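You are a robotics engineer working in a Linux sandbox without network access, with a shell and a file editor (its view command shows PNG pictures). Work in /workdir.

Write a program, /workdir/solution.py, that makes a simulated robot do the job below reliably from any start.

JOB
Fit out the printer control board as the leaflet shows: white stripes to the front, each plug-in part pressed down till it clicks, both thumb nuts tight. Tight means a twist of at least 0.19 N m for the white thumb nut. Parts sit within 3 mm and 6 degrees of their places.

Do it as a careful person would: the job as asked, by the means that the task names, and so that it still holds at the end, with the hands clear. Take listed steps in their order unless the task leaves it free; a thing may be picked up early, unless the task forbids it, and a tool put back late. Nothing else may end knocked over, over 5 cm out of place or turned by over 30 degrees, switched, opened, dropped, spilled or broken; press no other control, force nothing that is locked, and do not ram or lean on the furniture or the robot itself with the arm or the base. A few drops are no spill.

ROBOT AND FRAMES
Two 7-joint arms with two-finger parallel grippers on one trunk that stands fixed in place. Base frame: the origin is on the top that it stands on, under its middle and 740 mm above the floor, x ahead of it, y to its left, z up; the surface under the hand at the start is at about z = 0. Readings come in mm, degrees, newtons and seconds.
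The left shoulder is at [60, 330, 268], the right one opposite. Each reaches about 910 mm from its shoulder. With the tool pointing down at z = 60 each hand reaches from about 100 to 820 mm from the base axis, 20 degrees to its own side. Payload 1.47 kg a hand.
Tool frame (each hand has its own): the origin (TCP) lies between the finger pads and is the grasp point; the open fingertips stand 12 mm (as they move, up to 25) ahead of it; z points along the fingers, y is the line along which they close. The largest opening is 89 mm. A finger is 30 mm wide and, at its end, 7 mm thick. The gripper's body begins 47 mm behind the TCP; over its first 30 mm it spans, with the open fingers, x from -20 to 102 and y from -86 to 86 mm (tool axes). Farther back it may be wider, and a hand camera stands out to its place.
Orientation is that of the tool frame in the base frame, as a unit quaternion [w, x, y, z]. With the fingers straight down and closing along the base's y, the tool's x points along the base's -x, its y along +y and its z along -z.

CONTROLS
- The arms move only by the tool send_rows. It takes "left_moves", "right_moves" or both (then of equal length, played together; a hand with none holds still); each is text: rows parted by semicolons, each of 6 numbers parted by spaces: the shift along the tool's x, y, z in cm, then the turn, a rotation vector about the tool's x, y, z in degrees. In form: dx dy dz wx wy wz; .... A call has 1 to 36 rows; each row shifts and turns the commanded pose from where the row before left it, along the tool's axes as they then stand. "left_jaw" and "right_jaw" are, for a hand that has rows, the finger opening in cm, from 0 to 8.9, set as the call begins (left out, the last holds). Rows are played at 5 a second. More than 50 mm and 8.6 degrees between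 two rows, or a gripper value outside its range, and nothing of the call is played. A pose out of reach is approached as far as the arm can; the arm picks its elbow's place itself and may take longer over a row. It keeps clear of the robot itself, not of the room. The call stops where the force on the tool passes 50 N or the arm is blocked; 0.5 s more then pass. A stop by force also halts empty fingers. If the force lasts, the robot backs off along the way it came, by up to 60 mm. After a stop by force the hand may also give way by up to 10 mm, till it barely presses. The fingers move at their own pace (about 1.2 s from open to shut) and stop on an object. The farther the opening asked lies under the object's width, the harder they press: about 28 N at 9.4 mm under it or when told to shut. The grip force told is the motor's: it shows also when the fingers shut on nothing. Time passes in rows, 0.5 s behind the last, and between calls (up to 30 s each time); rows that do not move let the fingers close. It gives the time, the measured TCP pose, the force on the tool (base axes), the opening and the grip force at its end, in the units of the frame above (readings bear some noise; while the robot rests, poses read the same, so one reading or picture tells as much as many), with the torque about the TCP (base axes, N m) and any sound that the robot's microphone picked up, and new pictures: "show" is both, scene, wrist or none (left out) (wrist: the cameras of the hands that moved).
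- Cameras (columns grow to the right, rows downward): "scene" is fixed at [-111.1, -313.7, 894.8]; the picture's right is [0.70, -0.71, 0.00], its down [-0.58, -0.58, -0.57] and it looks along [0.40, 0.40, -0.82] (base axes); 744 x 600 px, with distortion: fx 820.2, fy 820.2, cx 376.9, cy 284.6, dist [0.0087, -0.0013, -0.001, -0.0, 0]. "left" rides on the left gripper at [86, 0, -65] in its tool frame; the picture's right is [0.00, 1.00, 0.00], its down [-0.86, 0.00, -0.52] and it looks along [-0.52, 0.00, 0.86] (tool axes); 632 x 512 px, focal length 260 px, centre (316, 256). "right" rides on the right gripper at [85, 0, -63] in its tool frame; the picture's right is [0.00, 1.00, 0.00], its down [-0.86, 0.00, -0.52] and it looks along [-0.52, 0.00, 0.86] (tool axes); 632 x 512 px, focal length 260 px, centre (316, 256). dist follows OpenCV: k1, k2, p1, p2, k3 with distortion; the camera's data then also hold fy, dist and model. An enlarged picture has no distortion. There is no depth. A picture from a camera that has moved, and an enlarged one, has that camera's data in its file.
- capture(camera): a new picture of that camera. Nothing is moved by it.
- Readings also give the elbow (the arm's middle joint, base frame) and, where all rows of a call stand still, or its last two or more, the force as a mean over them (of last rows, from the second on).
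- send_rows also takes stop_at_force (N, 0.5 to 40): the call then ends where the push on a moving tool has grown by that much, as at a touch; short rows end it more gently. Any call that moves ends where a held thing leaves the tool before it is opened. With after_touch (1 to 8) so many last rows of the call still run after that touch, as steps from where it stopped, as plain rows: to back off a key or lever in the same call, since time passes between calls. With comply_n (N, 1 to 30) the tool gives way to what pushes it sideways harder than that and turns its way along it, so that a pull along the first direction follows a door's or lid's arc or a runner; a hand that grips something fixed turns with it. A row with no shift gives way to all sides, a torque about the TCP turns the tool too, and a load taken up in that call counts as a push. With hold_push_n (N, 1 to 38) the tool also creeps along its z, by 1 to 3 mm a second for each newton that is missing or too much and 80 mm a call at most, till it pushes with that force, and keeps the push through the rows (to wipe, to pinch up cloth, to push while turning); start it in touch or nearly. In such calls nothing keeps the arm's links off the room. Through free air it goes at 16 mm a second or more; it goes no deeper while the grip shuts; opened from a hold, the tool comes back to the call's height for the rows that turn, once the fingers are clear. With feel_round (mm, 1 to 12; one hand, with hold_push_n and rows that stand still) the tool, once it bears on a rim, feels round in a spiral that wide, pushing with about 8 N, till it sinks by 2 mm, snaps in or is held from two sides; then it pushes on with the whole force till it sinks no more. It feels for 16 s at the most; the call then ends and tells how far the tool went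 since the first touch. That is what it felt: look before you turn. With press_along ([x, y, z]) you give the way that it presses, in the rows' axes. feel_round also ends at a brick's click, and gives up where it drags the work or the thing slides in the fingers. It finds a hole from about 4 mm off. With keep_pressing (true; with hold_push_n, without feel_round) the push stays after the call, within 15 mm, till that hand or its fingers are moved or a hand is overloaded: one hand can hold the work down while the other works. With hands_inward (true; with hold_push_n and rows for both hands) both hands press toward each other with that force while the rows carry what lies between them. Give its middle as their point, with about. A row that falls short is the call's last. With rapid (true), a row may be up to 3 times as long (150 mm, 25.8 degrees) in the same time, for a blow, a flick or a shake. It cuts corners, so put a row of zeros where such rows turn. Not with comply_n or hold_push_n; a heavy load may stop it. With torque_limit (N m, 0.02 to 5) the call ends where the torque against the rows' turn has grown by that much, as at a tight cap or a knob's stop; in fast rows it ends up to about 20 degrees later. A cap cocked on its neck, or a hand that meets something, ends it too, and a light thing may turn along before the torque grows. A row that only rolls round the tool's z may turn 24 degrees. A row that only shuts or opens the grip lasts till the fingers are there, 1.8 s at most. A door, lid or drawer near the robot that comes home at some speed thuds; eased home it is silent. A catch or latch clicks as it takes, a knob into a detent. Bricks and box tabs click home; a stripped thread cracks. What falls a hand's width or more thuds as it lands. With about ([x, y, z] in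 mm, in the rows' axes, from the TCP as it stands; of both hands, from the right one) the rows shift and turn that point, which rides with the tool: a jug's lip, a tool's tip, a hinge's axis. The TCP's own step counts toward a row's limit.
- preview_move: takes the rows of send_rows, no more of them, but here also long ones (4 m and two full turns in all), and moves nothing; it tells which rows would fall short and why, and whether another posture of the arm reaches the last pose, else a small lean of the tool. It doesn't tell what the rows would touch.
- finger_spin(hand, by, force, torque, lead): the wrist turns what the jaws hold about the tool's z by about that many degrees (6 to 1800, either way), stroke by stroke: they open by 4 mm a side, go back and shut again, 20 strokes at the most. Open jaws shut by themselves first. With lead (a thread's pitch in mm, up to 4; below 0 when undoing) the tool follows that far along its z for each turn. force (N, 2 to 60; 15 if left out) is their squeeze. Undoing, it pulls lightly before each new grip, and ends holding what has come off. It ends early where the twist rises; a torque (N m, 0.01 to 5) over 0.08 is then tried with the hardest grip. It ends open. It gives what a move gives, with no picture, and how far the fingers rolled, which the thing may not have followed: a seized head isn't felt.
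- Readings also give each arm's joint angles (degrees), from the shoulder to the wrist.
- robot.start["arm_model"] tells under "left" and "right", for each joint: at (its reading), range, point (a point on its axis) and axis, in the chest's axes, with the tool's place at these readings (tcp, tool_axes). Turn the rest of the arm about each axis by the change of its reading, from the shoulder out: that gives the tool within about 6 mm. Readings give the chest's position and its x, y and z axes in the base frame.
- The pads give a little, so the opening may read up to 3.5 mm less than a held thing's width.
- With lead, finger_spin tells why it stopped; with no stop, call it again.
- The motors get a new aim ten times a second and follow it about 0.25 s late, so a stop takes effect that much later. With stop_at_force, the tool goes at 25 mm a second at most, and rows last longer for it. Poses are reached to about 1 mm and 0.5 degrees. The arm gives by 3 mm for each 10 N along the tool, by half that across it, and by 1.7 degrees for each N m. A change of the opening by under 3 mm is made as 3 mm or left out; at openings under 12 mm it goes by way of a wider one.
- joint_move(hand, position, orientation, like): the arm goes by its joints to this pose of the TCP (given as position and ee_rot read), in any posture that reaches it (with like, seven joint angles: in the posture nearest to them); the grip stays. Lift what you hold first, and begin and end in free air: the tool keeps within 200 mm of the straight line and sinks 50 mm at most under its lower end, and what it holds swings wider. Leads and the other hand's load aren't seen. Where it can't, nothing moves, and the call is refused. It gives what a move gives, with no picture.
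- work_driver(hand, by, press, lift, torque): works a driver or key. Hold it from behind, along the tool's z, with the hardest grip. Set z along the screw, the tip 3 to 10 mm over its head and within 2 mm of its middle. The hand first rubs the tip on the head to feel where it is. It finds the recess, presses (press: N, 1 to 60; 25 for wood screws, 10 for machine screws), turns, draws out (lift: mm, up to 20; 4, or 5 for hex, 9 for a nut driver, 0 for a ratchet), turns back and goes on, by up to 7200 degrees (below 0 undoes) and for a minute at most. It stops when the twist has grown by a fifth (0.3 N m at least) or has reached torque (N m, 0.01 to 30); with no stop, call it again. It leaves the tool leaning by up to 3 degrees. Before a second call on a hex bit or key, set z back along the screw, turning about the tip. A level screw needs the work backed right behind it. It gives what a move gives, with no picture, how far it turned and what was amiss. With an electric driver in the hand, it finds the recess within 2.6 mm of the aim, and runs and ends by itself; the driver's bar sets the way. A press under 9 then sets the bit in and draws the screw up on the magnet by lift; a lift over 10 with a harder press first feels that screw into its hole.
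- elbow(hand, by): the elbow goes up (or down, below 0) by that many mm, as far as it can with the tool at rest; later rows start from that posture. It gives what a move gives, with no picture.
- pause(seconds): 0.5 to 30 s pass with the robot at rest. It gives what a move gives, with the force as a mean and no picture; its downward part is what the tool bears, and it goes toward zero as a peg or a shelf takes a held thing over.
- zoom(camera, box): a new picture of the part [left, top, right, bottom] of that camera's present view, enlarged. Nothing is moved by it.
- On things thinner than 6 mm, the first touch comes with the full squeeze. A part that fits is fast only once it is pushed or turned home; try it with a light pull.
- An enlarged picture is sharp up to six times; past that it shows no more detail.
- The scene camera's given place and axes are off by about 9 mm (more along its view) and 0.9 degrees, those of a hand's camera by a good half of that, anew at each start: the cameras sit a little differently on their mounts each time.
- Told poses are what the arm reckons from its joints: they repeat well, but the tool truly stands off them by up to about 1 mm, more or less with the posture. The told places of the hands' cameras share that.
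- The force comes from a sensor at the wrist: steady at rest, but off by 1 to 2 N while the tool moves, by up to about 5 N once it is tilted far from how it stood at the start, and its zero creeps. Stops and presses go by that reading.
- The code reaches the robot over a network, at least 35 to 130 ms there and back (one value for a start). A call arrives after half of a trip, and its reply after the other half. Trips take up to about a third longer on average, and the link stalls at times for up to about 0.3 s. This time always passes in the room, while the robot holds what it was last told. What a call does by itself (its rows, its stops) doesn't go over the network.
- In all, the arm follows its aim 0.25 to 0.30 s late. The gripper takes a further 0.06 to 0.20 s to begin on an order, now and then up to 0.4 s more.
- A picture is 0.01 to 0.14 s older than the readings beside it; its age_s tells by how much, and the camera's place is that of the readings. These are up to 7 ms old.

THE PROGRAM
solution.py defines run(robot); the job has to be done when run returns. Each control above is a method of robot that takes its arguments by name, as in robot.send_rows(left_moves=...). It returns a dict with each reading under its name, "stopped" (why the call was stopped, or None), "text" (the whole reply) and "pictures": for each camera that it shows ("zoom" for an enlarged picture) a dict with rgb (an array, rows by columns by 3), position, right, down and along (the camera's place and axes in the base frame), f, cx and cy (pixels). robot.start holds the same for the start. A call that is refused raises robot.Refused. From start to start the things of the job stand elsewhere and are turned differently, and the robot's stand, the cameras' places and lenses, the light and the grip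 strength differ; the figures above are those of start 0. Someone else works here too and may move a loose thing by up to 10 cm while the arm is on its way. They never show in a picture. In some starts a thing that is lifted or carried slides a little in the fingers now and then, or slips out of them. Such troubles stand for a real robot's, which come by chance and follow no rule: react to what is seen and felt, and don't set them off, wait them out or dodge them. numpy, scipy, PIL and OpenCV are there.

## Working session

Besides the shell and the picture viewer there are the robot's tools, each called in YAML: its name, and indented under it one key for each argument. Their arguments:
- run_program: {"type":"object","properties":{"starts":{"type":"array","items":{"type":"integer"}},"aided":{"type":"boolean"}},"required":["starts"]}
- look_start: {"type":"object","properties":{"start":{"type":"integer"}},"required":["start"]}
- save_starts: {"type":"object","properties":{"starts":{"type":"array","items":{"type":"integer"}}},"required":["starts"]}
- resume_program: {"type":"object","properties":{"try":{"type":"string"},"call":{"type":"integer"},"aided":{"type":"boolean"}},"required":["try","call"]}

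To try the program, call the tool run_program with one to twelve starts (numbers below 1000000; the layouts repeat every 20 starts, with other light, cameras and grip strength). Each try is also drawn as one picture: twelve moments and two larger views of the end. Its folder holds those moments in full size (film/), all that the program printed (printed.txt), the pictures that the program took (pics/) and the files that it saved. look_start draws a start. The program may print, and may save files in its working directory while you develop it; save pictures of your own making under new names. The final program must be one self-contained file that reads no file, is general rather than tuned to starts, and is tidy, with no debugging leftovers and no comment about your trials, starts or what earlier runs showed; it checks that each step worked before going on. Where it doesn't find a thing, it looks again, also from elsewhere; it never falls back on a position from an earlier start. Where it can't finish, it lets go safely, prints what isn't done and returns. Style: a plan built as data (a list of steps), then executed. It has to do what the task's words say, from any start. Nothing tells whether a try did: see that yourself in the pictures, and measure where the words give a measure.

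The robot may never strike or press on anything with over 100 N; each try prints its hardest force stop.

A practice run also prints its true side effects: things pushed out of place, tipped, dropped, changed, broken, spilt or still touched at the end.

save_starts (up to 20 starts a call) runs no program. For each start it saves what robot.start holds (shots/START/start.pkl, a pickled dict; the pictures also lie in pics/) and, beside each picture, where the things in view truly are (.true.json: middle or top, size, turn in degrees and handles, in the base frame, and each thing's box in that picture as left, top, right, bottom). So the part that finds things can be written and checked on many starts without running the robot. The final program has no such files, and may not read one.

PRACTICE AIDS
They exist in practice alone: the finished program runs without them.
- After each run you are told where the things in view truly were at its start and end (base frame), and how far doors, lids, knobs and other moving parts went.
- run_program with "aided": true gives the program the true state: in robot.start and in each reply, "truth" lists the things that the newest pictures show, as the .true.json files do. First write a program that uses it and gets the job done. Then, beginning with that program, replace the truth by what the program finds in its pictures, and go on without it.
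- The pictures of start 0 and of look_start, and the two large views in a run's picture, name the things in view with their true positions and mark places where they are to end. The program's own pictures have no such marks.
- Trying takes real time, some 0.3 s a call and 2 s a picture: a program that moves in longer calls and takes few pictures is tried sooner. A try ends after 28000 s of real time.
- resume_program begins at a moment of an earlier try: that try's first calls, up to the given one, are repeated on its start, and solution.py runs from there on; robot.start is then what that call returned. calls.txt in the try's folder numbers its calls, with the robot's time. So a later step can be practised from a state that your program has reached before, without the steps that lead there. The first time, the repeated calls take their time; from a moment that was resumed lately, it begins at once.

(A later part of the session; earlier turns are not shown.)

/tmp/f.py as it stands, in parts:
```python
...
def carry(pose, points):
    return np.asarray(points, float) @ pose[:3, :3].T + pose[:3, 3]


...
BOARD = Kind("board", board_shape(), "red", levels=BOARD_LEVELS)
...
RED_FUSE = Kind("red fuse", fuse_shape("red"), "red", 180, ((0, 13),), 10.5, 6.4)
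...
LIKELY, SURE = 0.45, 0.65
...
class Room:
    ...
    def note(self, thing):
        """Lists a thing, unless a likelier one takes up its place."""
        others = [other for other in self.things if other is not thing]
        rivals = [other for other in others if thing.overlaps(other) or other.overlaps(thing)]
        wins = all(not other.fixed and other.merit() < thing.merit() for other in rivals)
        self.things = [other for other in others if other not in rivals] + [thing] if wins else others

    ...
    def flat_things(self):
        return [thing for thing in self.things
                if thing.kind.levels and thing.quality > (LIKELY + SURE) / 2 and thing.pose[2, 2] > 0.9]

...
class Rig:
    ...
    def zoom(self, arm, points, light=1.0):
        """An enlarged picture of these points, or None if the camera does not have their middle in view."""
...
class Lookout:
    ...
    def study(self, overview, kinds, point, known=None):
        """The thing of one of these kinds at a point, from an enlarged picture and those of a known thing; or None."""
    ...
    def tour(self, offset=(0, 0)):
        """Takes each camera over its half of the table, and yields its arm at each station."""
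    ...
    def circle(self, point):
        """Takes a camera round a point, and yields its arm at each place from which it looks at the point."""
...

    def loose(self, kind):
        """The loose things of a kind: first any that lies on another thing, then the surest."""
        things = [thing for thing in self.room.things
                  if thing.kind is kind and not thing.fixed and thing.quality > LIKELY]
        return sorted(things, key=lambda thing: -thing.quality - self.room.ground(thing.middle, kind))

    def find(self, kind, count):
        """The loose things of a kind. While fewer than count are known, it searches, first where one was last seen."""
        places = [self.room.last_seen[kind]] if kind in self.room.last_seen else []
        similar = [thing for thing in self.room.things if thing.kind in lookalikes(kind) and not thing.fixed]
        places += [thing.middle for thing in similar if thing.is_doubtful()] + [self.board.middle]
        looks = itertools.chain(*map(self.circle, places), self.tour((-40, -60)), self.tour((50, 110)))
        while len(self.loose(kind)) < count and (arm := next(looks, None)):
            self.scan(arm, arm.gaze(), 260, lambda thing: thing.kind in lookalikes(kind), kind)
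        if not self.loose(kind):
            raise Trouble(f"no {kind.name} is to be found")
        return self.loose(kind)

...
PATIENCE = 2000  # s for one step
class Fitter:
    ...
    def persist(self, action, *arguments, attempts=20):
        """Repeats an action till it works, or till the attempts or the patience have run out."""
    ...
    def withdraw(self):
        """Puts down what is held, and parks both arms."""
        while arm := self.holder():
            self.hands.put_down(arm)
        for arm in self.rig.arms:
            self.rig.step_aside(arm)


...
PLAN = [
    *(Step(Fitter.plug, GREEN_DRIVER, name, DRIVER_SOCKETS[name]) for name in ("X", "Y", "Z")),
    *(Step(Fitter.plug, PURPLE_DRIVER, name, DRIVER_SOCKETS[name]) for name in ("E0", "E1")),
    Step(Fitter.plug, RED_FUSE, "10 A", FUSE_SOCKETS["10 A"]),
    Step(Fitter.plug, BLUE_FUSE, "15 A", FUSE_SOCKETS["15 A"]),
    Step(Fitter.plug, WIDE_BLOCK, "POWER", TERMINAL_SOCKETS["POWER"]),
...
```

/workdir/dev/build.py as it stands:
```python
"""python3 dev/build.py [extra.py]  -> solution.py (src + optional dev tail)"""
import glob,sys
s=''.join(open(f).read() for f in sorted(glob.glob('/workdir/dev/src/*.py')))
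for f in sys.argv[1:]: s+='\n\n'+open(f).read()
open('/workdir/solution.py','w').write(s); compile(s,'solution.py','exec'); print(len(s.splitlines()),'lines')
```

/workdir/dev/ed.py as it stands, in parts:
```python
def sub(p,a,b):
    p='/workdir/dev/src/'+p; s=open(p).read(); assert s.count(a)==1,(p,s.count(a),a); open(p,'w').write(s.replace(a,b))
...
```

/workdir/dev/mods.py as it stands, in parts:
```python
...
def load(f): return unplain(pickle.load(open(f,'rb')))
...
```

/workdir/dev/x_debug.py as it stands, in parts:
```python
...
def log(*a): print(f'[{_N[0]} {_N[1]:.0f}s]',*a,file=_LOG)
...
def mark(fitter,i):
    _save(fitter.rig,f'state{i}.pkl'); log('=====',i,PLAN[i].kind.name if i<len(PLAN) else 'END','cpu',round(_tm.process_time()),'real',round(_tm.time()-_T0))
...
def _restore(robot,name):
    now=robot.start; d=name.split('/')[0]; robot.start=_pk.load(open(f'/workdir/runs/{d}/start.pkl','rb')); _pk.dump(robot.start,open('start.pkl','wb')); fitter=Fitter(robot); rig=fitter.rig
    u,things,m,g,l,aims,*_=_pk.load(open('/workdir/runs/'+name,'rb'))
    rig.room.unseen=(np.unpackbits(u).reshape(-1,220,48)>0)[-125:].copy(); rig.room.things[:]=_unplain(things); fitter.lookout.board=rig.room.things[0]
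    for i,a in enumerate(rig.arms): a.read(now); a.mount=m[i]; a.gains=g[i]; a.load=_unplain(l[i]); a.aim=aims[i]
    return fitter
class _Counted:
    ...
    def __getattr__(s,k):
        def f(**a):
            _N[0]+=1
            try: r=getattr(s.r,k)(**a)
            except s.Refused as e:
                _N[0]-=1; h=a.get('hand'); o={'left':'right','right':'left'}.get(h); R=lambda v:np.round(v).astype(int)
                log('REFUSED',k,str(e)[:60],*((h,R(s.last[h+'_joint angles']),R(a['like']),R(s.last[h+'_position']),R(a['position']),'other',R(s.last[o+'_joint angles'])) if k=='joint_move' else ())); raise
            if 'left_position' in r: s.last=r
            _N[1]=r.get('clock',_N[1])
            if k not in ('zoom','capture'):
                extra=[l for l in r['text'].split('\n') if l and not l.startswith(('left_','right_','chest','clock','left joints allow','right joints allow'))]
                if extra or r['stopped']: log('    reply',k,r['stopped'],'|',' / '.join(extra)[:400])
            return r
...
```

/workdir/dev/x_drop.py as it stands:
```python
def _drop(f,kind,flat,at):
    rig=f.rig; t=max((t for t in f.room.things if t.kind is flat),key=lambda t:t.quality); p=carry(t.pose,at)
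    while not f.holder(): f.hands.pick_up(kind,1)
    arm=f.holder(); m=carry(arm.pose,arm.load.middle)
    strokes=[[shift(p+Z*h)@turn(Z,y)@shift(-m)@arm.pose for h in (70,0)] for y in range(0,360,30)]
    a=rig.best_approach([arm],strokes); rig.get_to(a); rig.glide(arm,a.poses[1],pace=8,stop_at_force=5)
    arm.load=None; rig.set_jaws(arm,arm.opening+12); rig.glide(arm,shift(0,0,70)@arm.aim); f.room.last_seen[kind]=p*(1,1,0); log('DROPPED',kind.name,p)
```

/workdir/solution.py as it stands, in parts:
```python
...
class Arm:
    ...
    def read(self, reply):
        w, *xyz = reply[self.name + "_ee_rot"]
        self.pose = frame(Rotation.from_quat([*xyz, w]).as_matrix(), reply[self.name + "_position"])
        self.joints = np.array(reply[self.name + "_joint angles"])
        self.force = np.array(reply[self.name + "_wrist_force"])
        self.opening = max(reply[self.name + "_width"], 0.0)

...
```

View /workdir/view/chk.png

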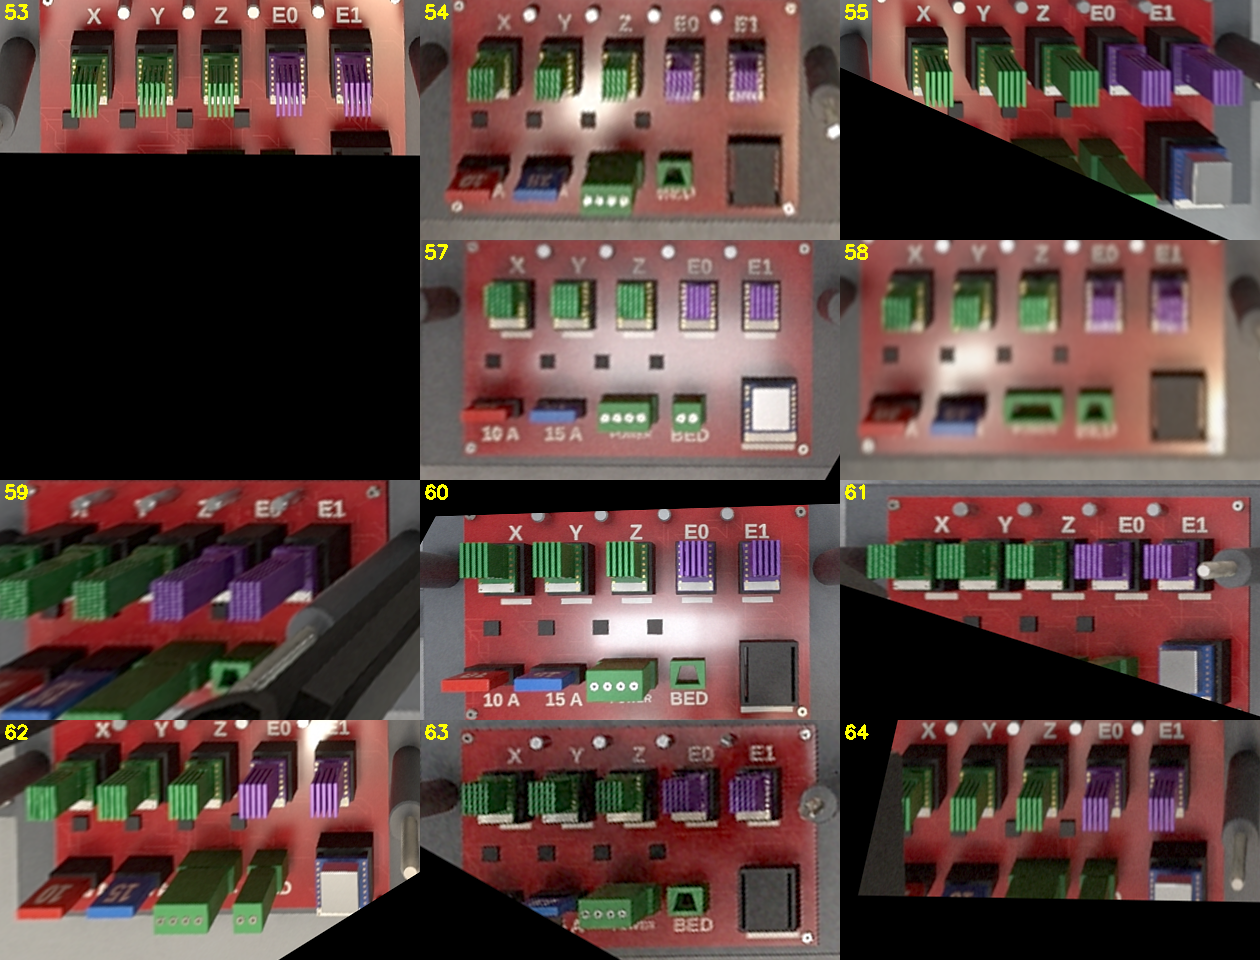

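```bash
cd /workdir; cat > /tmp/chk2.py <<'EOF'
import glob, json, sys, cv2, numpy as np
def proj(c,p):
    d=np.asarray(p,float)-c['position']; z=d@c['along']
    return np.stack([c['cx']+c['f']*(d@c['right'])/z, c['cy']+c['f']*(d@c['down'])/z],-1), z
rows=[]
for d,(bx,by) in {'058_start56':(375,30),'059_start59':(375,-20)}.items():
    tiles=[]
    for (x,y,zz,paint) in [(bx+2,by-28*(i-2),36.5,'g' if i<3 else 'p') for i in range(5)]+[(bx-47,by+63,32,'r')]:
        best=None
        for j in sorted(glob.glob(f'runs/{d}/pics/*zoom.json'),key=lambda s:int(s.split('/')[-1].split('_')[0])):
            c=json.load(open(j)); px,z=proj(c,[(x,y,zz)])
            if z[0]<20: continue
            im=cv2.imread(j[:-4]+'png'); h,w=im.shape[:2]; u,v=px[0]; s=c['f']/z[0]
            if not (14*s<u<w-14*s and 14*s<v<h-14*s): continue
            b,g,r=im[int(v)-6:int(v)+7,int(u)-6:int(u)+7].reshape(-1,3).mean(0)+10
            if {'g':g>1.12*r,'p':b>1.12*g and r>g,'r':r>1.5*g}[paint]:
                score=-c['along'][2]+0.3*c['along'][0]+(int(j.split('/')[-1].split('_')[0])/300 if paint=='r' else 0)
                if best is None or score>=best[0]: best=(score,j,im,u,v,s)
        if best is None: tiles.append(np.zeros((210,210,3),'u1')); continue
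        _,j,im,u,v,s=best; c=json.load(open(j))
        gy,gx=np.meshgrid(np.linspace(y+28,y-28,210),np.linspace(x+26,x-30,210))
        px,_=proj(c,np.stack([gx,gy,np.full_like(gx,24)],-1))
        t=cv2.remap(im,px.astype('f4'),None,cv2.INTER_AREA); t=(255*(t/255)**0.75).astype('u1')
        cv2.putText(t,d[-2:]+' '+j.split('/')[-1].split('_')[0],(4,18),0,0.6,(0,255,255),2); tiles.append(t)
    rows.append(np.hstack(tiles))
cv2.imwrite('view/chk.png',np.vstack(rows))
EOF
python3 /tmp/chk2.py; sed -n '/^class Fitter/,$p' dev/src/80_fitting.py
```

```text
class Fitter:
    """Fits one part at a time, and starts over from how things stand whenever something goes wrong."""

    def __init__(self, robot):
        self.rig = Rig(robot)
        self.room, self.lookout = self.rig.room, Lookout(self.rig)
        self.hands = Hands(self.rig, self.lookout)

    def holder(self):
        return next((arm for arm in self.rig.arms if arm.load), None)

    def plan_seating(self, arm, seat):
        """An approach to a seat on the board, and the seat as the load is to be turned; None if the grip won't do."""
        kind, board, hold = arm.load.kind, self.lookout.board, inverse(arm.load.pose)
        seats = [seat @ turn(Z, angle) for angle in range(0, 360, kind.period)]
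        if angle_between(hold[:3, 2], -Z) > (3 if kind is NUT else 20):
            return None
        seats = [seat for seat in seats
                 if finger_room(self.room, board.pose @ seat @ hold, arm.opening, 2.5, []) > -0.5]
        strokes = [[board.pose @ seat @ shift(0, 0, height) @ hold for height in (kind.depth + 55, 0)]
                   for seat in seats]
        ranked = seats and self.rig.approaches(arm, strokes, other_body=self.rig.other(arm).column)
        return (ranked[0], seats[ranked[0].choice]) if ranked else None

    def sight_board(self, arm, helper=None):
        """The board's pose as the arm reckons it, provided that its load has stayed put."""
        before = arm.load
        board = self.lookout.find_load(arm, helper, on_board=True)[1]
        if np.greater(apart(before.pose, arm.load.pose), (2, 4)).any():
            raise Trouble(f"the {before.kind.name} has slid in the fingers")
        return board

    def fetch(self, kind, count, seat):
        """Brings a part of this kind to just over its seat. Returns the arm, and the seat as that arm reckons it."""
        for _ in range(8):
            arm = self.holder()
            usable = arm and arm.load.kind is kind and arm.load.quality > 0
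            plan = usable and self.plan_seating(arm, seat)
            if plan:
                approach, seat = plan
                self.rig.get_to(approach)
                self.rig.glide(arm, shift(0, 0, kind.depth + 16) @ approach.poses[1], pace=12)
                self.rig.glide(arm, shift(0, 0, kind.depth + 6) @ approach.poses[1], pace=4, stop_at_force=5)
                return arm, self.sight_board(arm) @ seat
            if not arm:
                self.hands.pick_up(kind, count)
            elif usable and free_head_grips(arm):
                self.hands.pass_on(arm)
            else:
                self.hands.put_down(arm)
        raise Trouble(f"no good hold of a {kind.name} was to be had")

    def enter(self, arm, seat):
        """Lowers the load till it has entered its seat, and feels for the opening where it lands beside it."""
        rig, kind = self.rig, arm.load.kind

        def at(height):
            return seat @ shift(0, 0, height) @ inverse(arm.load.pose)

        def off():
            return difference(seat, arm.pose @ arm.load.pose)

        for attempt in range(4):
            rig.glide(arm, at(kind.depth + 2.5), pace=3)
            log(" above", off())
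            free = arm.force[2]
            rig.glide(arm, at(kind.depth - 3), pace=1.2)
            log(" in?", off(), arm.force)
            if arm.force[2] - free < 2.5:
                return
            if attempt:
                rig.play(arm, [arm.aim] * 2, hold_push_n=9, feel_round=2.5)
                log(" felt", off(), arm.force)
                if off()[2] < kind.depth - 2:
                    return
            rig.glide(arm, shift(0, 0, 8) @ arm.pose)
            self.sight_board(arm, self.lookout.watch(arm) if attempt else None)
        arm.load.quality = 0
        raise Trouble(f"the {kind.name} does not go in")

    def press(self, arm, limit, free):
        """Pushes down, giving way sideways, up to a force (N) or till a part has clicked home; then eases off."""
        rig, clicks, start = self.rig, self.rig.clicks, arm.pose
        for _ in range(16):
            push, drift = arm.force - free, np.linalg.norm((arm.pose - start)[:2, 3])
            if push[2] > (HOME_FORCE if rig.clicks > clicks else limit) or drift > 2.5:
                break
            rig.play(arm, [shift(*push[:2] * 0.15, -2) @ arm.aim])
        log(" pressed", arm.force)
        rig.glide(arm, shift((arm.force - free) * (0.15, 0.15, 0.3)) @ arm.aim)

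    def press_top(self, arm, thing):
        """Presses on a part with the shut fingers."""
        rig, opening = self.rig, arm.opening
        top = carry(thing.pose, thing.kind.shape.middle * (1, 1, 0) + Z * thing.kind.shape.high[2])
        tool = frame(arm.aim[:3, :3], top) @ shift(0, 0, -tip_reach(0))
        rig.glide(arm, shift(0, 0, 25) @ tool, opening=0)
        rig.set_jaws(arm, 0)
        free = arm.force
        rig.glide(arm, tool, pace=3, stop_at_force=4)
        self.press(arm, 34, free)
        rig.glide(arm, shift(0, 0, HOVER) @ tool, pace=12)
        rig.set_jaws(arm, opening)

    def leave(self, arm, seat):
        """Lets go of the load at its seat, and returns it."""
        thing = Thing(arm.load.kind, seat)
        log(" left at", difference(seat, arm.pose @ arm.load.pose), arm.force)
        self.hands.let_go(arm, thing, 4 if finger_room(self.room, arm.pose, arm.opening, 4, []) > 0.5 else 2)
        return thing

    def confirm(self, arm, thing):
        looks = itertools.chain([arm], itertools.islice(self.lookout.circle(thing.middle), 3))
        if not any(self.lookout.shows_in_place(arm, thing) for arm in looks):
            raise Trouble(f"the {thing.kind.name} does not show in its place")
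        thing.fixed = True

    def plug(self, kind, count, place):
        arm, seat = self.fetch(kind, count, shift(*place, SOCKET_TOP - kind.depth))
        free, clicks = arm.force, self.rig.clicks
        self.enter(arm, seat)
        self.press(arm, HOME_FORCE if self.rig.clicks > clicks else 30, free)
        thing = self.leave(arm, seat)
        if self.rig.clicks == clicks and self.lookout.shows_in_place(arm, thing, 4):
            self.press_top(arm, thing)
        if self.rig.clicks == clicks:
            raise Trouble(f"the {kind.name} did not click")
        self.confirm(arm, thing)

    def lay(self, kind, count, place):
        arm, seat = self.fetch(kind, count, shift(*place, STUD_TOP - kind.depth))
        free = arm.force
        self.enter(arm, seat)
        self.rig.glide(arm, shift(0, 0, 5 - kind.depth) @ arm.aim, pace=2, stop_at_force=6)
        self.press(arm, 4, free)
        self.confirm(arm, self.leave(arm, seat))

    def holds_twist(self, arm):
        """Rolls the shut fingers on by small steps. True once the wrist feels more than a tight nut needs."""
        rig, reading = self.rig, arm.name + "_ft_torque"
        free = rig.glide(arm, arm.aim @ turn(Z, -30 * np.sign(arm.joints[6])))[reading][2]
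        rig.set_jaws(arm, 0)
        for _ in range(12):
            torque = rig.play(arm, [arm.aim @ turn(Z, 0.7)])[reading][2] - free
            log("  twist", torque, arm.opening, arm.force)
            if torque > 1.25 * TIGHT:
                return True
        return False

    def tighten(self, kind, _count, place):
        rig, stud = self.rig, carry(self.lookout.board.pose, (*place, BRIDGE_TOP))
        nuts = [thing for thing in self.room.things if thing.kind is kind]
        nut = min(nuts, key=lambda thing: np.linalg.norm(thing.middle - stud))
        centre, opening = np.r_[nut.pose[:2, 3], stud[2] + 7.5 + tip_reach(27)], 38
        strokes = [[shift(centre + Z * height) @ turn(Z, yaw) @ DOWN for height in (HOVER, 0)]
                   for yaw in range(0, 360, 30)]
        approach = rig.best_approach(rig.arms, strokes, opening=opening)
        if not approach:
            raise Trouble(f"the {kind.name} is out of reach")
        arm = approach.arm
        rig.get_to(approach, opening)
        rig.glide(arm, approach.poses[1], pace=6, stop_at_force=7)
        if apart(arm.pose, approach.poses[1])[0] > 2:
            raise Trouble(f"the fingers met something on their way to the {kind.name}")
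        for _ in range(5):
            stopped = rig.call("finger_spin", hand=arm.name, by=900, lead=1, torque=1.4 * TIGHT)["stopped"]
            arm.aim = arm.pose
            log("  spin", arm.pose[:3, 3] - centre, arm.joints)
            rig.glide(arm, shift(centre) @ turn(Z, heading(-arm.pose[:3, 0])) @ DOWN, opening=opening)
            if stopped:
                break
        tight = self.holds_twist(arm)
        rig.set_jaws(arm, opening)
        rig.glide(arm, shift(0, 0, HOVER) @ arm.aim, pace=12)
        if not tight:
            raise Trouble(f"the {kind.name} does not get tight")
        nut.pose[2, 3] = stud[2]
        self.confirm(arm, nut)

    def recover(self):
        """After a mishap: notes what the hands have lost, and draws them clear."""
        self.hands.misses += 1
        for _ in range(3):
            try:
                self.rig.call("pause", seconds=1)
                for arm in sorted(self.rig.arms, key=lambda arm: bool(arm.load)):
                    self.rig.back_off(arm)
                return
            except Trouble:
                continue

    def persist(self, action, *arguments, attempts=20):
        """Repeats an action till it works, or till the attempts or the patience have run out."""
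        self.hands.misses, started = 0, self.rig.clock
        for arm in self.rig.arms:
            arm.shunned.clear()
        while True:
            try:
                return action(*arguments)
            except Exception:  # besides Trouble: a refused call, or a misleading picture that upsets the numerics
                if not isinstance(sys.exception(), Trouble): log("CRASH", traceback.format_exc()[-900:])
                self.recover()
                attempts -= 1
                if not attempts or self.rig.clock > started + PATIENCE:
                    raise

    def withdraw(self):
        """Puts down what is held, and parks both arms."""
        while arm := self.holder():
            self.hands.put_down(arm)
        for arm in self.rig.arms:
            self.rig.step_aside(arm)
```

View /workdir/view/chk.png

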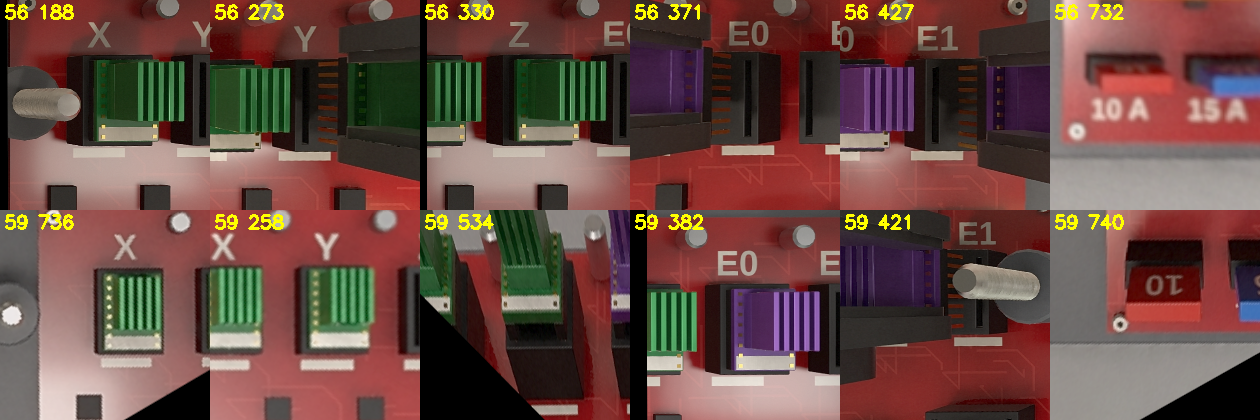

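```bash
cd /workdir; for d in runs/058_* runs/059_*; do echo $d pauses: $(grep pause $d/calls.txt | awk '{printf "%s(%ss) ", $1, $2}'); done; grep -n '"pause"' solution.py; grep -n "raise Trouble\|raise NoWay" solution.py | cut -c1-150
cat > /tmp/chk3.py <<'EOF'
import glob, json, sys, cv2, numpy as np
exec(open('/tmp/chk2.py').read().split('rows=[]')[0])
rows=[]
for d,(bx,by),lo in (('058_start56',(375,30),428),('059_start59',(375,-20),422)):
    x,y=bx,by-56; tiles=[]
    for j in sorted(glob.glob(f'runs/{d}/pics/*zoom.json'),key=lambda s:int(s.split('/')[-1].split('_')[0])):
        n=int(j.split('/')[-1].split('_')[0]); c=json.load(open(j)); px,z=proj(c,[(x,y,30)])
        if n<lo or z[0]<20: continue
        im=cv2.imread(j[:-4]+'png'); h,w=im.shape[:2]; u,v=px[0]; s=c['f']/z[0]
        if not (10*s<u<w-10*s and 10*s<v<h-10*s): continue
        gy,gx=np.meshgrid(np.linspace(y+28,y-28,210),np.linspace(x+26,x-30,210))
        px,_=proj(c,np.stack([gx,gy,np.full_like(gx,24)],-1))
        t=cv2.remap(im,px.astype('f4'),None,cv2.INTER_AREA); t=(255*(t/255)**0.75).astype('u1')
        cv2.putText(t,f'{d[-2:]} {n}',(4,18),0,0.6,(0,255,255),2); tiles.append(t)
    rows.append(np.hstack((tiles+[np.zeros((210,210,3),'u1')]*4)[:4]))
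cv2.imwrite('view/chk.png',np.vstack(rows))
EOF
python3 /tmp/chk3.py
```

```text
runs/058_start53 pauses: 152(216.3s)
runs/058_start54 pauses: 196(329.6s) 207(354.4s) 273(461.2s) 325(541.1s) 420(725.8s) 756(1269.0s)
runs/058_start55 pauses: 155(214.2s) 277(449.4s) 452(731.4s) 497(802.2s) 524(844.1s) 539(878.4s) 579(936.2s) 608(1000.1s) 623(1025.7s) 695(1147.5s) 725(1204.9s) 777(1300.9s) 963(1619.6s)
runs/058_start56 pauses: 229(332.9s)
runs/058_start57 pauses: 329(480.2s) 629(935.6s) 642(964.0s)
runs/058_start58 pauses:
runs/059_start59 pauses: 145(200.4s)
runs/059_start60 pauses:
runs/059_start61 pauses: 118(147.9s) 125(157.4s) 160(214.5s) 210(286.6s) 311(496.5s) 362(591.1s) 376(634.7s) 453(783.9s) 854(1428.4s) 937(1590.0s)
runs/059_start62 pauses:
runs/059_start63 pauses: 535(722.7s)
runs/059_start64 pauses: 117(150.5s) 158(242.9s) 315(490.7s) 326(507.9s) 378(599.9s) 561(899.0s) 779(1229.5s) 850(1341.4s) 870(1372.4s) 1017(1760.1s)
2211:                self.rig.call("pause", seconds=1)
1111:                raise Trouble(f"the {kind.name} slipped out of the fingers")
1203:        raise NoWay(f"the {arm.name} arm finds no free way")
1218:            raise Trouble(f"the {arm.name} arm was held up: {reply['stopped']}")
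1233:        raise NoWay(f"the {arm.name} arm's moves were refused")
1279:            raise Trouble(f"the {arm.name} arm was held up: {reply['stopped']}")
1483:        raise Trouble("the board is nowhere to be seen")
1513:            raise Trouble("the cameras could not be calibrated on the board")
1549:            raise Trouble(f"no {kind.name} is to be found")
1634:            raise Trouble(f"the {kind.name} lies askew in the fingers")
1788:            raise Trouble(f"the {name} does not lie where and as it did")
1793:            raise Trouble(f"the fingers met something on their way to the {name}")
1798:            raise Trouble(f"the fingers did not get a proper hold of the {name}")
1823:            raise Trouble(f"there is no room for the fingers at the {kind.name}")
1926:            raise Trouble(f"the {thing.kind.name} did not slide")
1952:            raise Trouble(f"there is no free spot for the {kind.name}")
1998:        raise Trouble("the hands find no place to meet")
2011:            raise Trouble(f"the {kind.name} lies otherwise in the fingers than it seemed")
2016:            raise Trouble(f"the fingers met something on their way to the {kind.name}")
2020:            raise Trouble(f"the fingers did not get a proper hold of the {kind.name}")
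2063:            raise Trouble(f"the {before.kind.name} has slid in the fingers")
2084:        raise Trouble(f"no good hold of a {kind.name} was to be had")
2109:        raise Trouble(f"the {kind.name} does not go in")
2143:            raise Trouble(f"the {thing.kind.name} does not show in its place")
2155:            raise Trouble(f"the {kind.name} did not click")
2186:            raise Trouble(f"the {kind.name} is out of reach")
2191:            raise Trouble(f"the fingers met something on their way to the {kind.name}")
2202:            raise Trouble(f"the {kind.name} does not get tight")
```

View /workdir/view/chk.png

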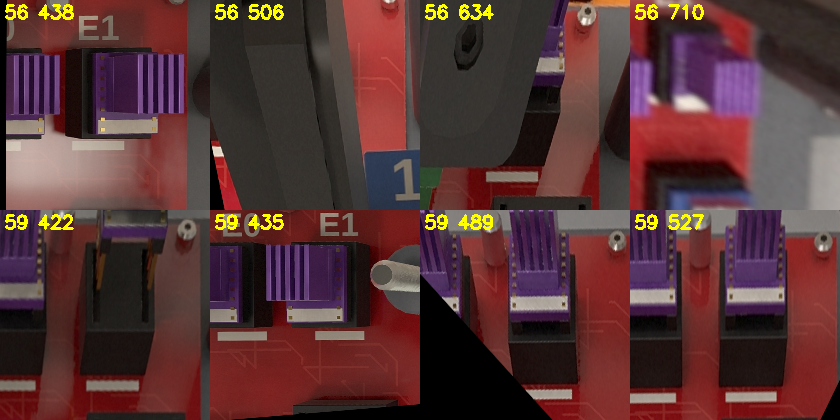

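```bash
cd /workdir; cp -r dev/src dev/src_059; python3 - <<'EOF'
import sys; sys.path.insert(0,'dev')
from ed import *
sub('80_fitting.py','''            except Exception:  # besides Trouble: a refused call, or a misleading picture that upsets the numerics
''','''            except Exception as trouble:  # also a refused call, or a misleading picture that upsets the numerics
''')
sub('80_fitting.py','''                if not attempts or self.rig.clock > started + PATIENCE:
                    raise
''','''                if not attempts or self.rig.clock > started + PATIENCE:
                    raise
                print(f"Trying again, since {trouble}.")
''')
sub('60_lookout.py','''    def loose(self, kind):
''','''    def comb(self, kind):
        """Studies a grid of points on the flat things of the kind's own colour, and yields the arm after each pass."""
        for flat in [thing for thing in self.room.flat_things() if thing.kind.colours == kind.colours]:
            *half_sides, level = flat.kind.levels[-1]
            grid = list(itertools.product(*(np.arange(10 - half, half, 20) for half in half_sides), [level]))
            for arm in self.circle(flat.middle):
                overview = self.overview(arm)
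                for point in carry(flat.pose, grid):
                    thing = self.study(overview, [kind], point)
                    if thing: log("  comb", point, thing.middle, round(thing.quality, 2), round(thing.weight))
                    if thing and thing.quality > SURE:
                        self.room.note(thing)
                yield arm

    def loose(self, kind):
''')
sub('60_lookout.py','''        looks = itertools.chain(*map(self.circle, places), self.tour((-40, -60)), self.tour((50, 110)))
''','''        looks = itertools.chain(*map(self.circle, places), self.tour((-40, -60)), self.tour((50, 110)), self.comb(kind))
''')
EOF
cat dev/res.sh; cat dev/x_debug.py | head -90; python3 dev/final.py /tmp/f.py
```

```text
#!/bin/bash
# res.sh NNN_startS STEP [only-list]  -> builds a resuming solution, prints the call number
c=$(grep -m1 "===== $2 " runs/$1/log.txt | sed 's/^\[\([0-9]*\) .*/\1/')
echo "def run(robot): _resume(robot,'$1',$2,$c,${3:-None})" > dev/x_test.py
python3 dev/build.py dev/x_debug.py dev/x_test.py; echo "try $1 call $c"
import sys, traceback
import pickle as _pk, time as _tm, os as _os, traceback as _tb
np.set_printoptions(precision=2,suppress=True,linewidth=200)
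_LOG=open('log.txt','w',buffering=1); _N=[0,0.0,0]; _os.makedirs('dump',exist_ok=True)
np.set_printoptions(legacy="1.25")
def log(*a): print(f'[{_N[0]} {_N[1]:.0f}s]',*a,file=_LOG)
def _plain(o):
    if isinstance(o,View): return ('View',cv2.imencode('.jpg',o.rgb,[cv2.IMWRITE_JPEG_QUALITY,97,cv2.IMWRITE_JPEG_SAMPLING_FACTOR,cv2.IMWRITE_JPEG_SAMPLING_FACTOR_444])[1],o.focal,o.centre,o.tool,o.pose,o.gains)
    if isinstance(o,Kind): return ('Kind',o.name)
    if isinstance(o,Thing): return ('Thing',o.kind.name,o.pose,o.quality,o.fixed)
    if isinstance(o,Shape):
        for k in (*KINDS,BOARD):
            if k.shape is o: return ('ShapeOf',k.name)
        return ('Shape',[tuple(s) for s in o.solids],2)
    if isinstance(o,(list,tuple)): return [_plain(x) for x in o]
    if isinstance(o,dict): return {k:_plain(v) for k,v in o.items()}
    return o
def dump(tag,*o):
    _N[2]+=1; n=f'{_N[2]:03d}_{tag}'; _pk.dump(_plain(o),open(f'dump/{n}.pkl','wb')); return n[:3]
def _r(x): return float(round(x,2))
def _th(t): return 'None' if t is None else f'{t.kind.name} {t.middle.round(1)} up{t.pose[2,:3]} q{t.quality:.2f}'
_recognise=recognise
def recognise(shots,kinds,point,*a):
    t=_recognise(shots,kinds,point,*a); log('  rec',dump('rec',shots[0][0],t,shots[0][1],kinds,point,[a[0](point,kinds[0])],shots[1:],a[1:]),len(shots),point[:2].round(),'->',_th(t)); return t
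_init=Trouble.__init__
def _tinit(self,*a): _init(self,*a); log('TROUBLE',*a)
Trouble.__init__=_tinit
def _unplain(o):
    KN={k.name:k for k in (*KINDS,BOARD)}
    if isinstance(o,tuple) and o[0]=='Thing': return Thing(KN[o[1]],o[2],o[3],fixed=o[4])
    if isinstance(o,list): return [_unplain(x) for x in o]
    return o
def _save(rig,name):
    _pk.dump((np.packbits(rig.room.unseen),_plain(rig.room.things),[a.mount for a in rig.arms],[a.gains for a in rig.arms],[_plain(a.load) for a in rig.arms],[a.aim for a in rig.arms],[a.joints for a in rig.arms]),open(name,'wb'))
def mark(fitter,i):
    _save(fitter.rig,f'state{i}.pkl'); log('=====',i,PLAN[i].kind.name if i<len(PLAN) else 'END','cpu',round(_tm.process_time()),'real',round(_tm.time()-_T0))
_T0=_tm.time()
def _restore(robot,name):
    now=robot.start; d=name.split('/')[0]; robot.start=_pk.load(open(f'/workdir/runs/{d}/start.pkl','rb')); _pk.dump(robot.start,open('start.pkl','wb')); fitter=Fitter(robot); rig=fitter.rig
    u,things,m,g,l,aims,*_=_pk.load(open('/workdir/runs/'+name,'rb'))
    rig.room.unseen=(np.unpackbits(u).reshape(-1,220,48)>0)[-125:].copy(); rig.room.things[:]=_unplain(things); fitter.lookout.board=rig.room.things[0]
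    for i,a in enumerate(rig.arms): a.read(now); a.mount=m[i]; a.gains=g[i]; a.load=_unplain(l[i]); a.aim=aims[i]
    return fitter
class _Counted:
    def __init__(s,robot,n=0): s.r=robot; _N[0]=n; s.last=s.start=robot.start; s.Refused=robot.Refused
    def __getattr__(s,k):
        def f(**a):
            _N[0]+=1
            try: r=getattr(s.r,k)(**a)
            except s.Refused as e:
                _N[0]-=1; h=a.get('hand'); o={'left':'right','right':'left'}.get(h); R=lambda v:np.round(v).astype(int)
                log('REFUSED',k,str(e)[:60],*((h,R(s.last[h+'_joint angles']),R(a['like']),R(s.last[h+'_position']),R(a['position']),'other',R(s.last[o+'_joint angles'])) if k=='joint_move' else ())); raise
            if 'left_position' in r: s.last=r
            _N[1]=r.get('clock',_N[1])
            if k not in ('zoom','capture'):
                extra=[l for l in r['text'].split('\n') if l and not l.startswith(('left_','right_','chest','clock','left joints allow','right joints allow'))]
                if extra or r['stopped']: log('    reply',k,r['stopped'],'|',' / '.join(extra)[:400])
            return r
        return f
_run=run
def run(robot):
    _pk.dump(robot.start,open('start.pkl','wb'))
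    try: _run(_Counted(robot))
    except Exception: log('CRASH',_tb.format_exc()[-900:]); print('CRASH')
def _resume(robot,TRY,STEP,CALL,only=None,lost=None):
    try:
        robot=_Counted(robot,CALL); fitter=_restore(robot,f'{TRY}/state{STEP}.pkl')
        if lost:
            for a in fitter.rig.arms: a.aim=a.pose
            k=PLAN[STEP].kind; fitter.room.things.remove(fitter.lookout.loose(k)[0]); fitter.room.last_seen[k]=fitter.rig.arms[lost=='right'].pose[:3,3]*(1,1,0)
        for i in only or range(STEP,len(PLAN)):
            step=PLAN[i]; mark(fitter,i); fitter.persist(step.action,fitter,step.kind,sum(l[:2]==step[:2] for l in PLAN[i:]),step.place,attempts=12)
        mark(fitter,i+1); fitter.withdraw(); print('ok')
    except Exception: log('CRASH',_tb.format_exc()[-700:]); print('stopped')
unused local tighten _count
2287 lines; 0 over 120; []
```

```bash
cd /workdir; cat > dev/x_test.py <<'EOF'
def run(robot):
    try:
        robot=_Counted(robot,390); f=_restore(robot,'052_start47/state5.pkl')
        f.persist(_drop,f,RED_FUSE,BOARD,(-50,-12,40)); log('===== 90 ')
        step=PLAN[5]; f.persist(step.action,f,step.kind,1,step.place,attempts=6); mark(f,6); f.withdraw()
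        print('ok')
    except Exception: log('CRASH',_tb.format_exc()[-700:]); print('stopped')
EOF
python3 dev/build.py dev/x_debug.py dev/x_drop.py dev/x_test.py; grep -m1 "===== 11 " runs/052_start47/log.txt
```

```text
2409 lines
[654 893s] ===== 11 thumb nut cpu 204 real 864
```

resume_program:
  try: "052_start47"
  call: 390

```text
start 47: the program ran to its end; ended at 2084 s after 1124 calls; force stops 0; side effects: none; picture: runs/060_start47/film.png
truly, at the start (base frame, mm): orange fan bridge middle [477.0, 38.0, 8.0], turned -81.0 degrees; green motor driver middle [466.0, 243.0, 7.0], turned -117.0 degrees; green motor driver middle [258.0, 262.0, 7.0], turned -47.0 degrees; green motor driver middle [329.0, 256.0, 7.0], turned 27.0 degrees; purple motor driver middle [248.0, 83.0, 7.0], turned -20.0 degrees; purple motor driver middle [458.0, 310.0, 7.0], turned -7.0 degrees; blue radio module middle [393.0, 305.0, 7.0], turned -139.0 degrees; red fuse middle [418.0, -225.0, 3.0], turned 70.0 degrees; blue fuse middle [266.0, 143.0, 3.0], turned -93.0 degrees; wide terminal block middle [472.0, -195.0, 6.0], turned -89.0 degrees; narrow terminal block middle [210.0, -90.0, 6.0], turned 31.0 degrees; white thumb nut middle [402.0, -57.0, 8.0], turned -136.0 degrees; white thumb nut middle [476.0, -108.0, 8.0], turned -129.0 degrees; white plug holder middle [290.0, -120.0, 5.0], turned -90.0 degrees; leaflet middle [634.0, 80.0, 133.0], turned -90.0 degrees; clogged drive shaft middle [305.0, -330.0, 39.0], turned -90.0 degrees
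truly, at the end (base frame, mm): orange fan bridge middle [477.0, 38.0, 8.0], turned -81.0 degrees; green motor driver middle [375.0, 80.0, 27.0], turned -90.0 degrees; green motor driver middle [375.0, 136.0, 27.0], turned -90.0 degrees; green motor driver middle [375.0, 108.0, 27.0], turned -90.0 degrees; purple motor driver middle [375.0, 24.0, 27.0], turned -90.0 degrees; purple motor driver middle [375.0, 52.0, 27.0], turned -90.0 degrees; blue radio module middle [393.0, 305.0, 7.0], turned -139.0 degrees; red fuse middle [328.0, 143.0, 24.0], turned -91.0 degrees; blue fuse middle [266.0, 143.0, 3.0], turned -93.0 degrees; wide terminal block middle [472.0, -195.0, 6.0], turned -89.0 degrees; narrow terminal block middle [210.0, -90.0, 6.0], turned 31.0 degrees; white thumb nut middle [402.0, -57.0, 8.0], turned -136.0 degrees; white thumb nut middle [476.0, -108.0, 8.0], turned -129.0 degrees; teal filament spool middle [365.0, 435.0, 84.0], turned 0.0 degrees; black thumb nut middle [290.0, -438.0, 64.0], turned -90.0 degrees; small white gear middle [331.0, -500.0, 67.0], turned 0.0 degrees
ok
```

```bash
cd /workdir; grep -v "  rec \|slid?\|felt\|reply" runs/060_start47/log.txt | cut -c1-190 | head -70
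```

```text
[397 542s] pick right [  0.    23.2   -5.    69.28  69.28 -69.28] [19. 13.] 6
[400 548s]  closed 18.6 [ 0.1 -0.5 -0.6] [-0.15 -0.13  0.2   0.04  0.23  0.05]
[402 549s]   load 003 [-0.    0.58 -0.05  4.11  0.    0.  ] [-0.66 -0.16  0.04]   0.81
[407 562s] DROPPED red fuse [343.02 129.67  39.49]
[407 562s] ===== 90 
[471 636s] POSTURE [ 27.7  -4.1  15.5 115.9   2.3  65.2 -18. ] [ 39.02  -4.07   4.37 116.02   1.46  65.22 -17.32]
[629 795s]   comb [315.01 129.7   11.9 ] [307.78 138.98  15.14] 0.46 533
[630 795s]   comb [335.01 129.66  11.89] [339.72 130.91  15.28] 0.75 166
[632 795s]   comb [375.01 129.58  11.88] [370.89 135.72  14.53] 0.66 71
[642 795s]   comb [374.94  89.58  11.92] [370.76  80.67  14.53] 0.58 82
[651 795s]   comb [354.86  49.62  11.96] [370.75  52.44  14.53] 0.51 93
[652 795s]   comb [374.86  49.58  11.96] [370.7   52.01  14.53] 0.47 97
[657 795s]   comb [374.82  29.58  11.98] [370.63  25.54  14.53] 0.61 111
[662 795s]   comb [374.78   9.58  12.  ] [370.63  25.45  14.53] 0.68 104
[682 914s] slide left [340.08 131.07  18.49] [ 0.12 60.    0.  ] [ 0.35  0.35 -0.87] [0.61 0.61 0.5 ] False
[687 948s]  on it [ 0.25 -0.39  0.23] [ 0.2 -0.2 -0.2]
[750 1014s] POSTURE [ 28.7  -4.1  14.4 116.    2.4  65.1 -18.3] [ 39.25  -4.07   4.14 116.02   1.44  65.22 -17.31]
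[892 1153s] POSTURE [ 22.9  -1.5 -23.2  99.1  15.4  68.2 -49.2] [ 11.18  -1.44 -11.81  99.16  16.01  68.24 -49.79]
[907 1161s]   comb [315.01 129.7   11.9 ] [307.39 139.35  15.39] 0.46 616
[920 1161s]   comb [374.94  89.58  11.92] [370.51  80.66  14.53] 0.6 60
[929 1161s]   comb [354.86  49.62  11.96] [365.5   52.57  14.53] 0.46 80
[935 1161s]   comb [374.82  29.58  11.98] [370.41  25.62  14.53] 0.51 89
[940 1161s]   comb [374.78   9.58  12.  ] [370.41  25.8   14.53] 0.55 89
[952 1247s]   comb [315.05 149.7   11.88] [316.42 139.25  23.19] 0.51 580
[957 1247s]   comb [315.01 129.7   11.9 ] [316.51 127.07  23.45] 0.48 672
[987 1247s]   comb [314.78   9.7   12.01] [311.19   9.81  15.13] 0.59 131
[988 1247s]   comb [334.78   9.66  12.01] [328.     9.73  14.53] 0.52 141
[1008 1341s]   comb [335.01 129.66  11.89] [342.41 135.03  19.38] 0.72 224
[1017 1341s]   comb [314.94  89.7   11.93] [313.34  81.92  20.6 ] 0.5 399
[1022 1341s]   comb [314.9   69.7   11.95] [313.45  66.    20.97] 0.48 662
[1037 1341s]   comb [314.78   9.7   12.01] [316.98  10.18  14.53] 0.64 331
[1063 1450s] slide left [341.64 134.55  18.8 ] [ 0.12 60.    0.  ] [ 0.35  0.35 -0.87] [-0.61 -0.61 -0.5 ] False
[1067 1490s]  on it [-0.4   0.13 -0.57] [ 0.3  0.1 -0.2]
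[1291 1709s]   comb [355.05 149.62  11.87] [342.41 139.57  20.88] 0.62 251
[1297 1709s]   comb [375.01 129.58  11.88] [371.24 134.05  14.53] 0.57 57
[1307 1709s]   comb [374.94  89.58  11.92] [371.15  80.03  14.53] 0.71 74
[1322 1709s]   comb [374.82  29.58  11.98] [371.11  24.95  14.53] 0.72 90
[1327 1709s]   comb [374.78   9.58  12.  ] [371.09  25.01  14.53] 0.74 92
[1339 1797s]   comb [315.05 149.7   11.88] [315.75 134.42  23.67] 0.57 607
[1349 1797s]   comb [314.98 109.7   11.91] [315.72 116.38  23.39] 0.51 633
[1364 1797s]   comb [314.86  49.7   11.97] [317.18  62.4   16.62] 0.47 490
[1365 1797s]   comb [334.86  49.66  11.97] [317.09  52.93  14.53] 0.48 395
[1372 1797s]   comb [374.82  29.58  11.98] [373.2   42.55  14.53] 0.61 44
[1374 1797s]   comb [314.78   9.7   12.01] [317.15  13.82  14.53] 0.73 54
[1396 1873s]   comb [335.01 129.66  11.89] [344.13 139.78  18.49] 0.72 437
[1405 1873s]   comb [314.94  89.7   11.93] [313.07  86.7   20.82] 0.49 591
[1410 1873s]   comb [314.9   69.7   11.95] [313.07  70.8   21.01] 0.48 663
[1425 1873s]   comb [314.78   9.7   12.01] [316.59   9.75  14.53] 0.61 398
[1451 1961s] slide left [343.78 139.87  18.21] [ 0.11 54.    0.  ] [ 0.  0. -1.] [-0. -1.  0.] False
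[1455 1995s]  on it [-0.21 -0.07  0.41] [-0.1 -0.2  0.1]
[1456 1997s]  on it [ 0.09 18.23  0.41] [-0.1 -0.3  0. ]
[1457 1998s]  on it [-0.01 36.33 -0.19] [-0.1 -0.3 -0.1]
[1471 2018s] pick right [  0.    18.32 -11.05  58.11  58.11 -75.73] [19. 12.] 6
[1474 2024s]  closed 18.6 [ 1.  -0.2 -1.4] [ 0.04  0.01 -0.02  0.1   0.01  0.01]
[1476 2025s]   load 721 [ 0.   -0.47 -0.17 -0.44 -0.    0.  ] [-0.03  0.07 -0.02]   0.82
[1476 2025s] meet 1.0 [ 340.56 -134.17  109.71] [-0.15  0.74 -0.66] 2.4 1
[1484 2039s]   load 722 [ 0.    0.36 -0.85  0.38  0.    0.  ] [-0.15  0.12  0.04] [-0.45 -0.23  0.55]  0.94
[1487 2043s]  closed 4.9 5.2 [-2.1 -0.6  2.2] [ 0.8  0.1 -1.5] [-0.38 -0.24 -0.71  0.25  0.07 -0.1 ]
[1491 2046s]   load 723 [-0.22 -0.    0.71 -0.   -0.19  0.  ] [-0.32  0.27  0.  ] [ 0.05 -0.13 -0.13]  0.9
[1497 2055s]   load 724 [-0.07  0.   -0.02  0.    0.39 -0.  ] [ 0.   -0.    0.08]  [ 0.2  -0.14  0.05] 0.76
[1498 2057s]  above [-0.16 -0.22  8.83  0.1  -0.16 -0.15]
[1499 2058s]  in? [-0.01  0.13  5.43  0.02 -0.08 -0.15] [-3.3  1.6  6.5]
[1501 2059s]   load 725 [-0.04  0.    0.    0.    0.34  0.  ] [-0.   -0.    0.09]  [ 0.39 -0.25  0.25] 0.76
[1502 2060s]  above [-0.25  0.03  8.83  0.18  0.1  -0.15]
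[1503 2062s]  in? [-0.05  0.23  5.73  0.02  0.26 -0.15] [-3.3  1.3  6.2]
[1508 2075s]  pressed [-4.5  0.6 13.4]
[1509 2076s]  left at [ 0.3   0.56 -0.67  0.35 -0.71 -0.63] [ 1.3 -0.4  1.9]
[1512 2079s]  in place 726 [-0.34  0.23  0.38  0.91  0.47 -0.82] [(0.88, 348)]
[1512 2079s] ===== 6 blue fuse cpu 1005 real 1930
```

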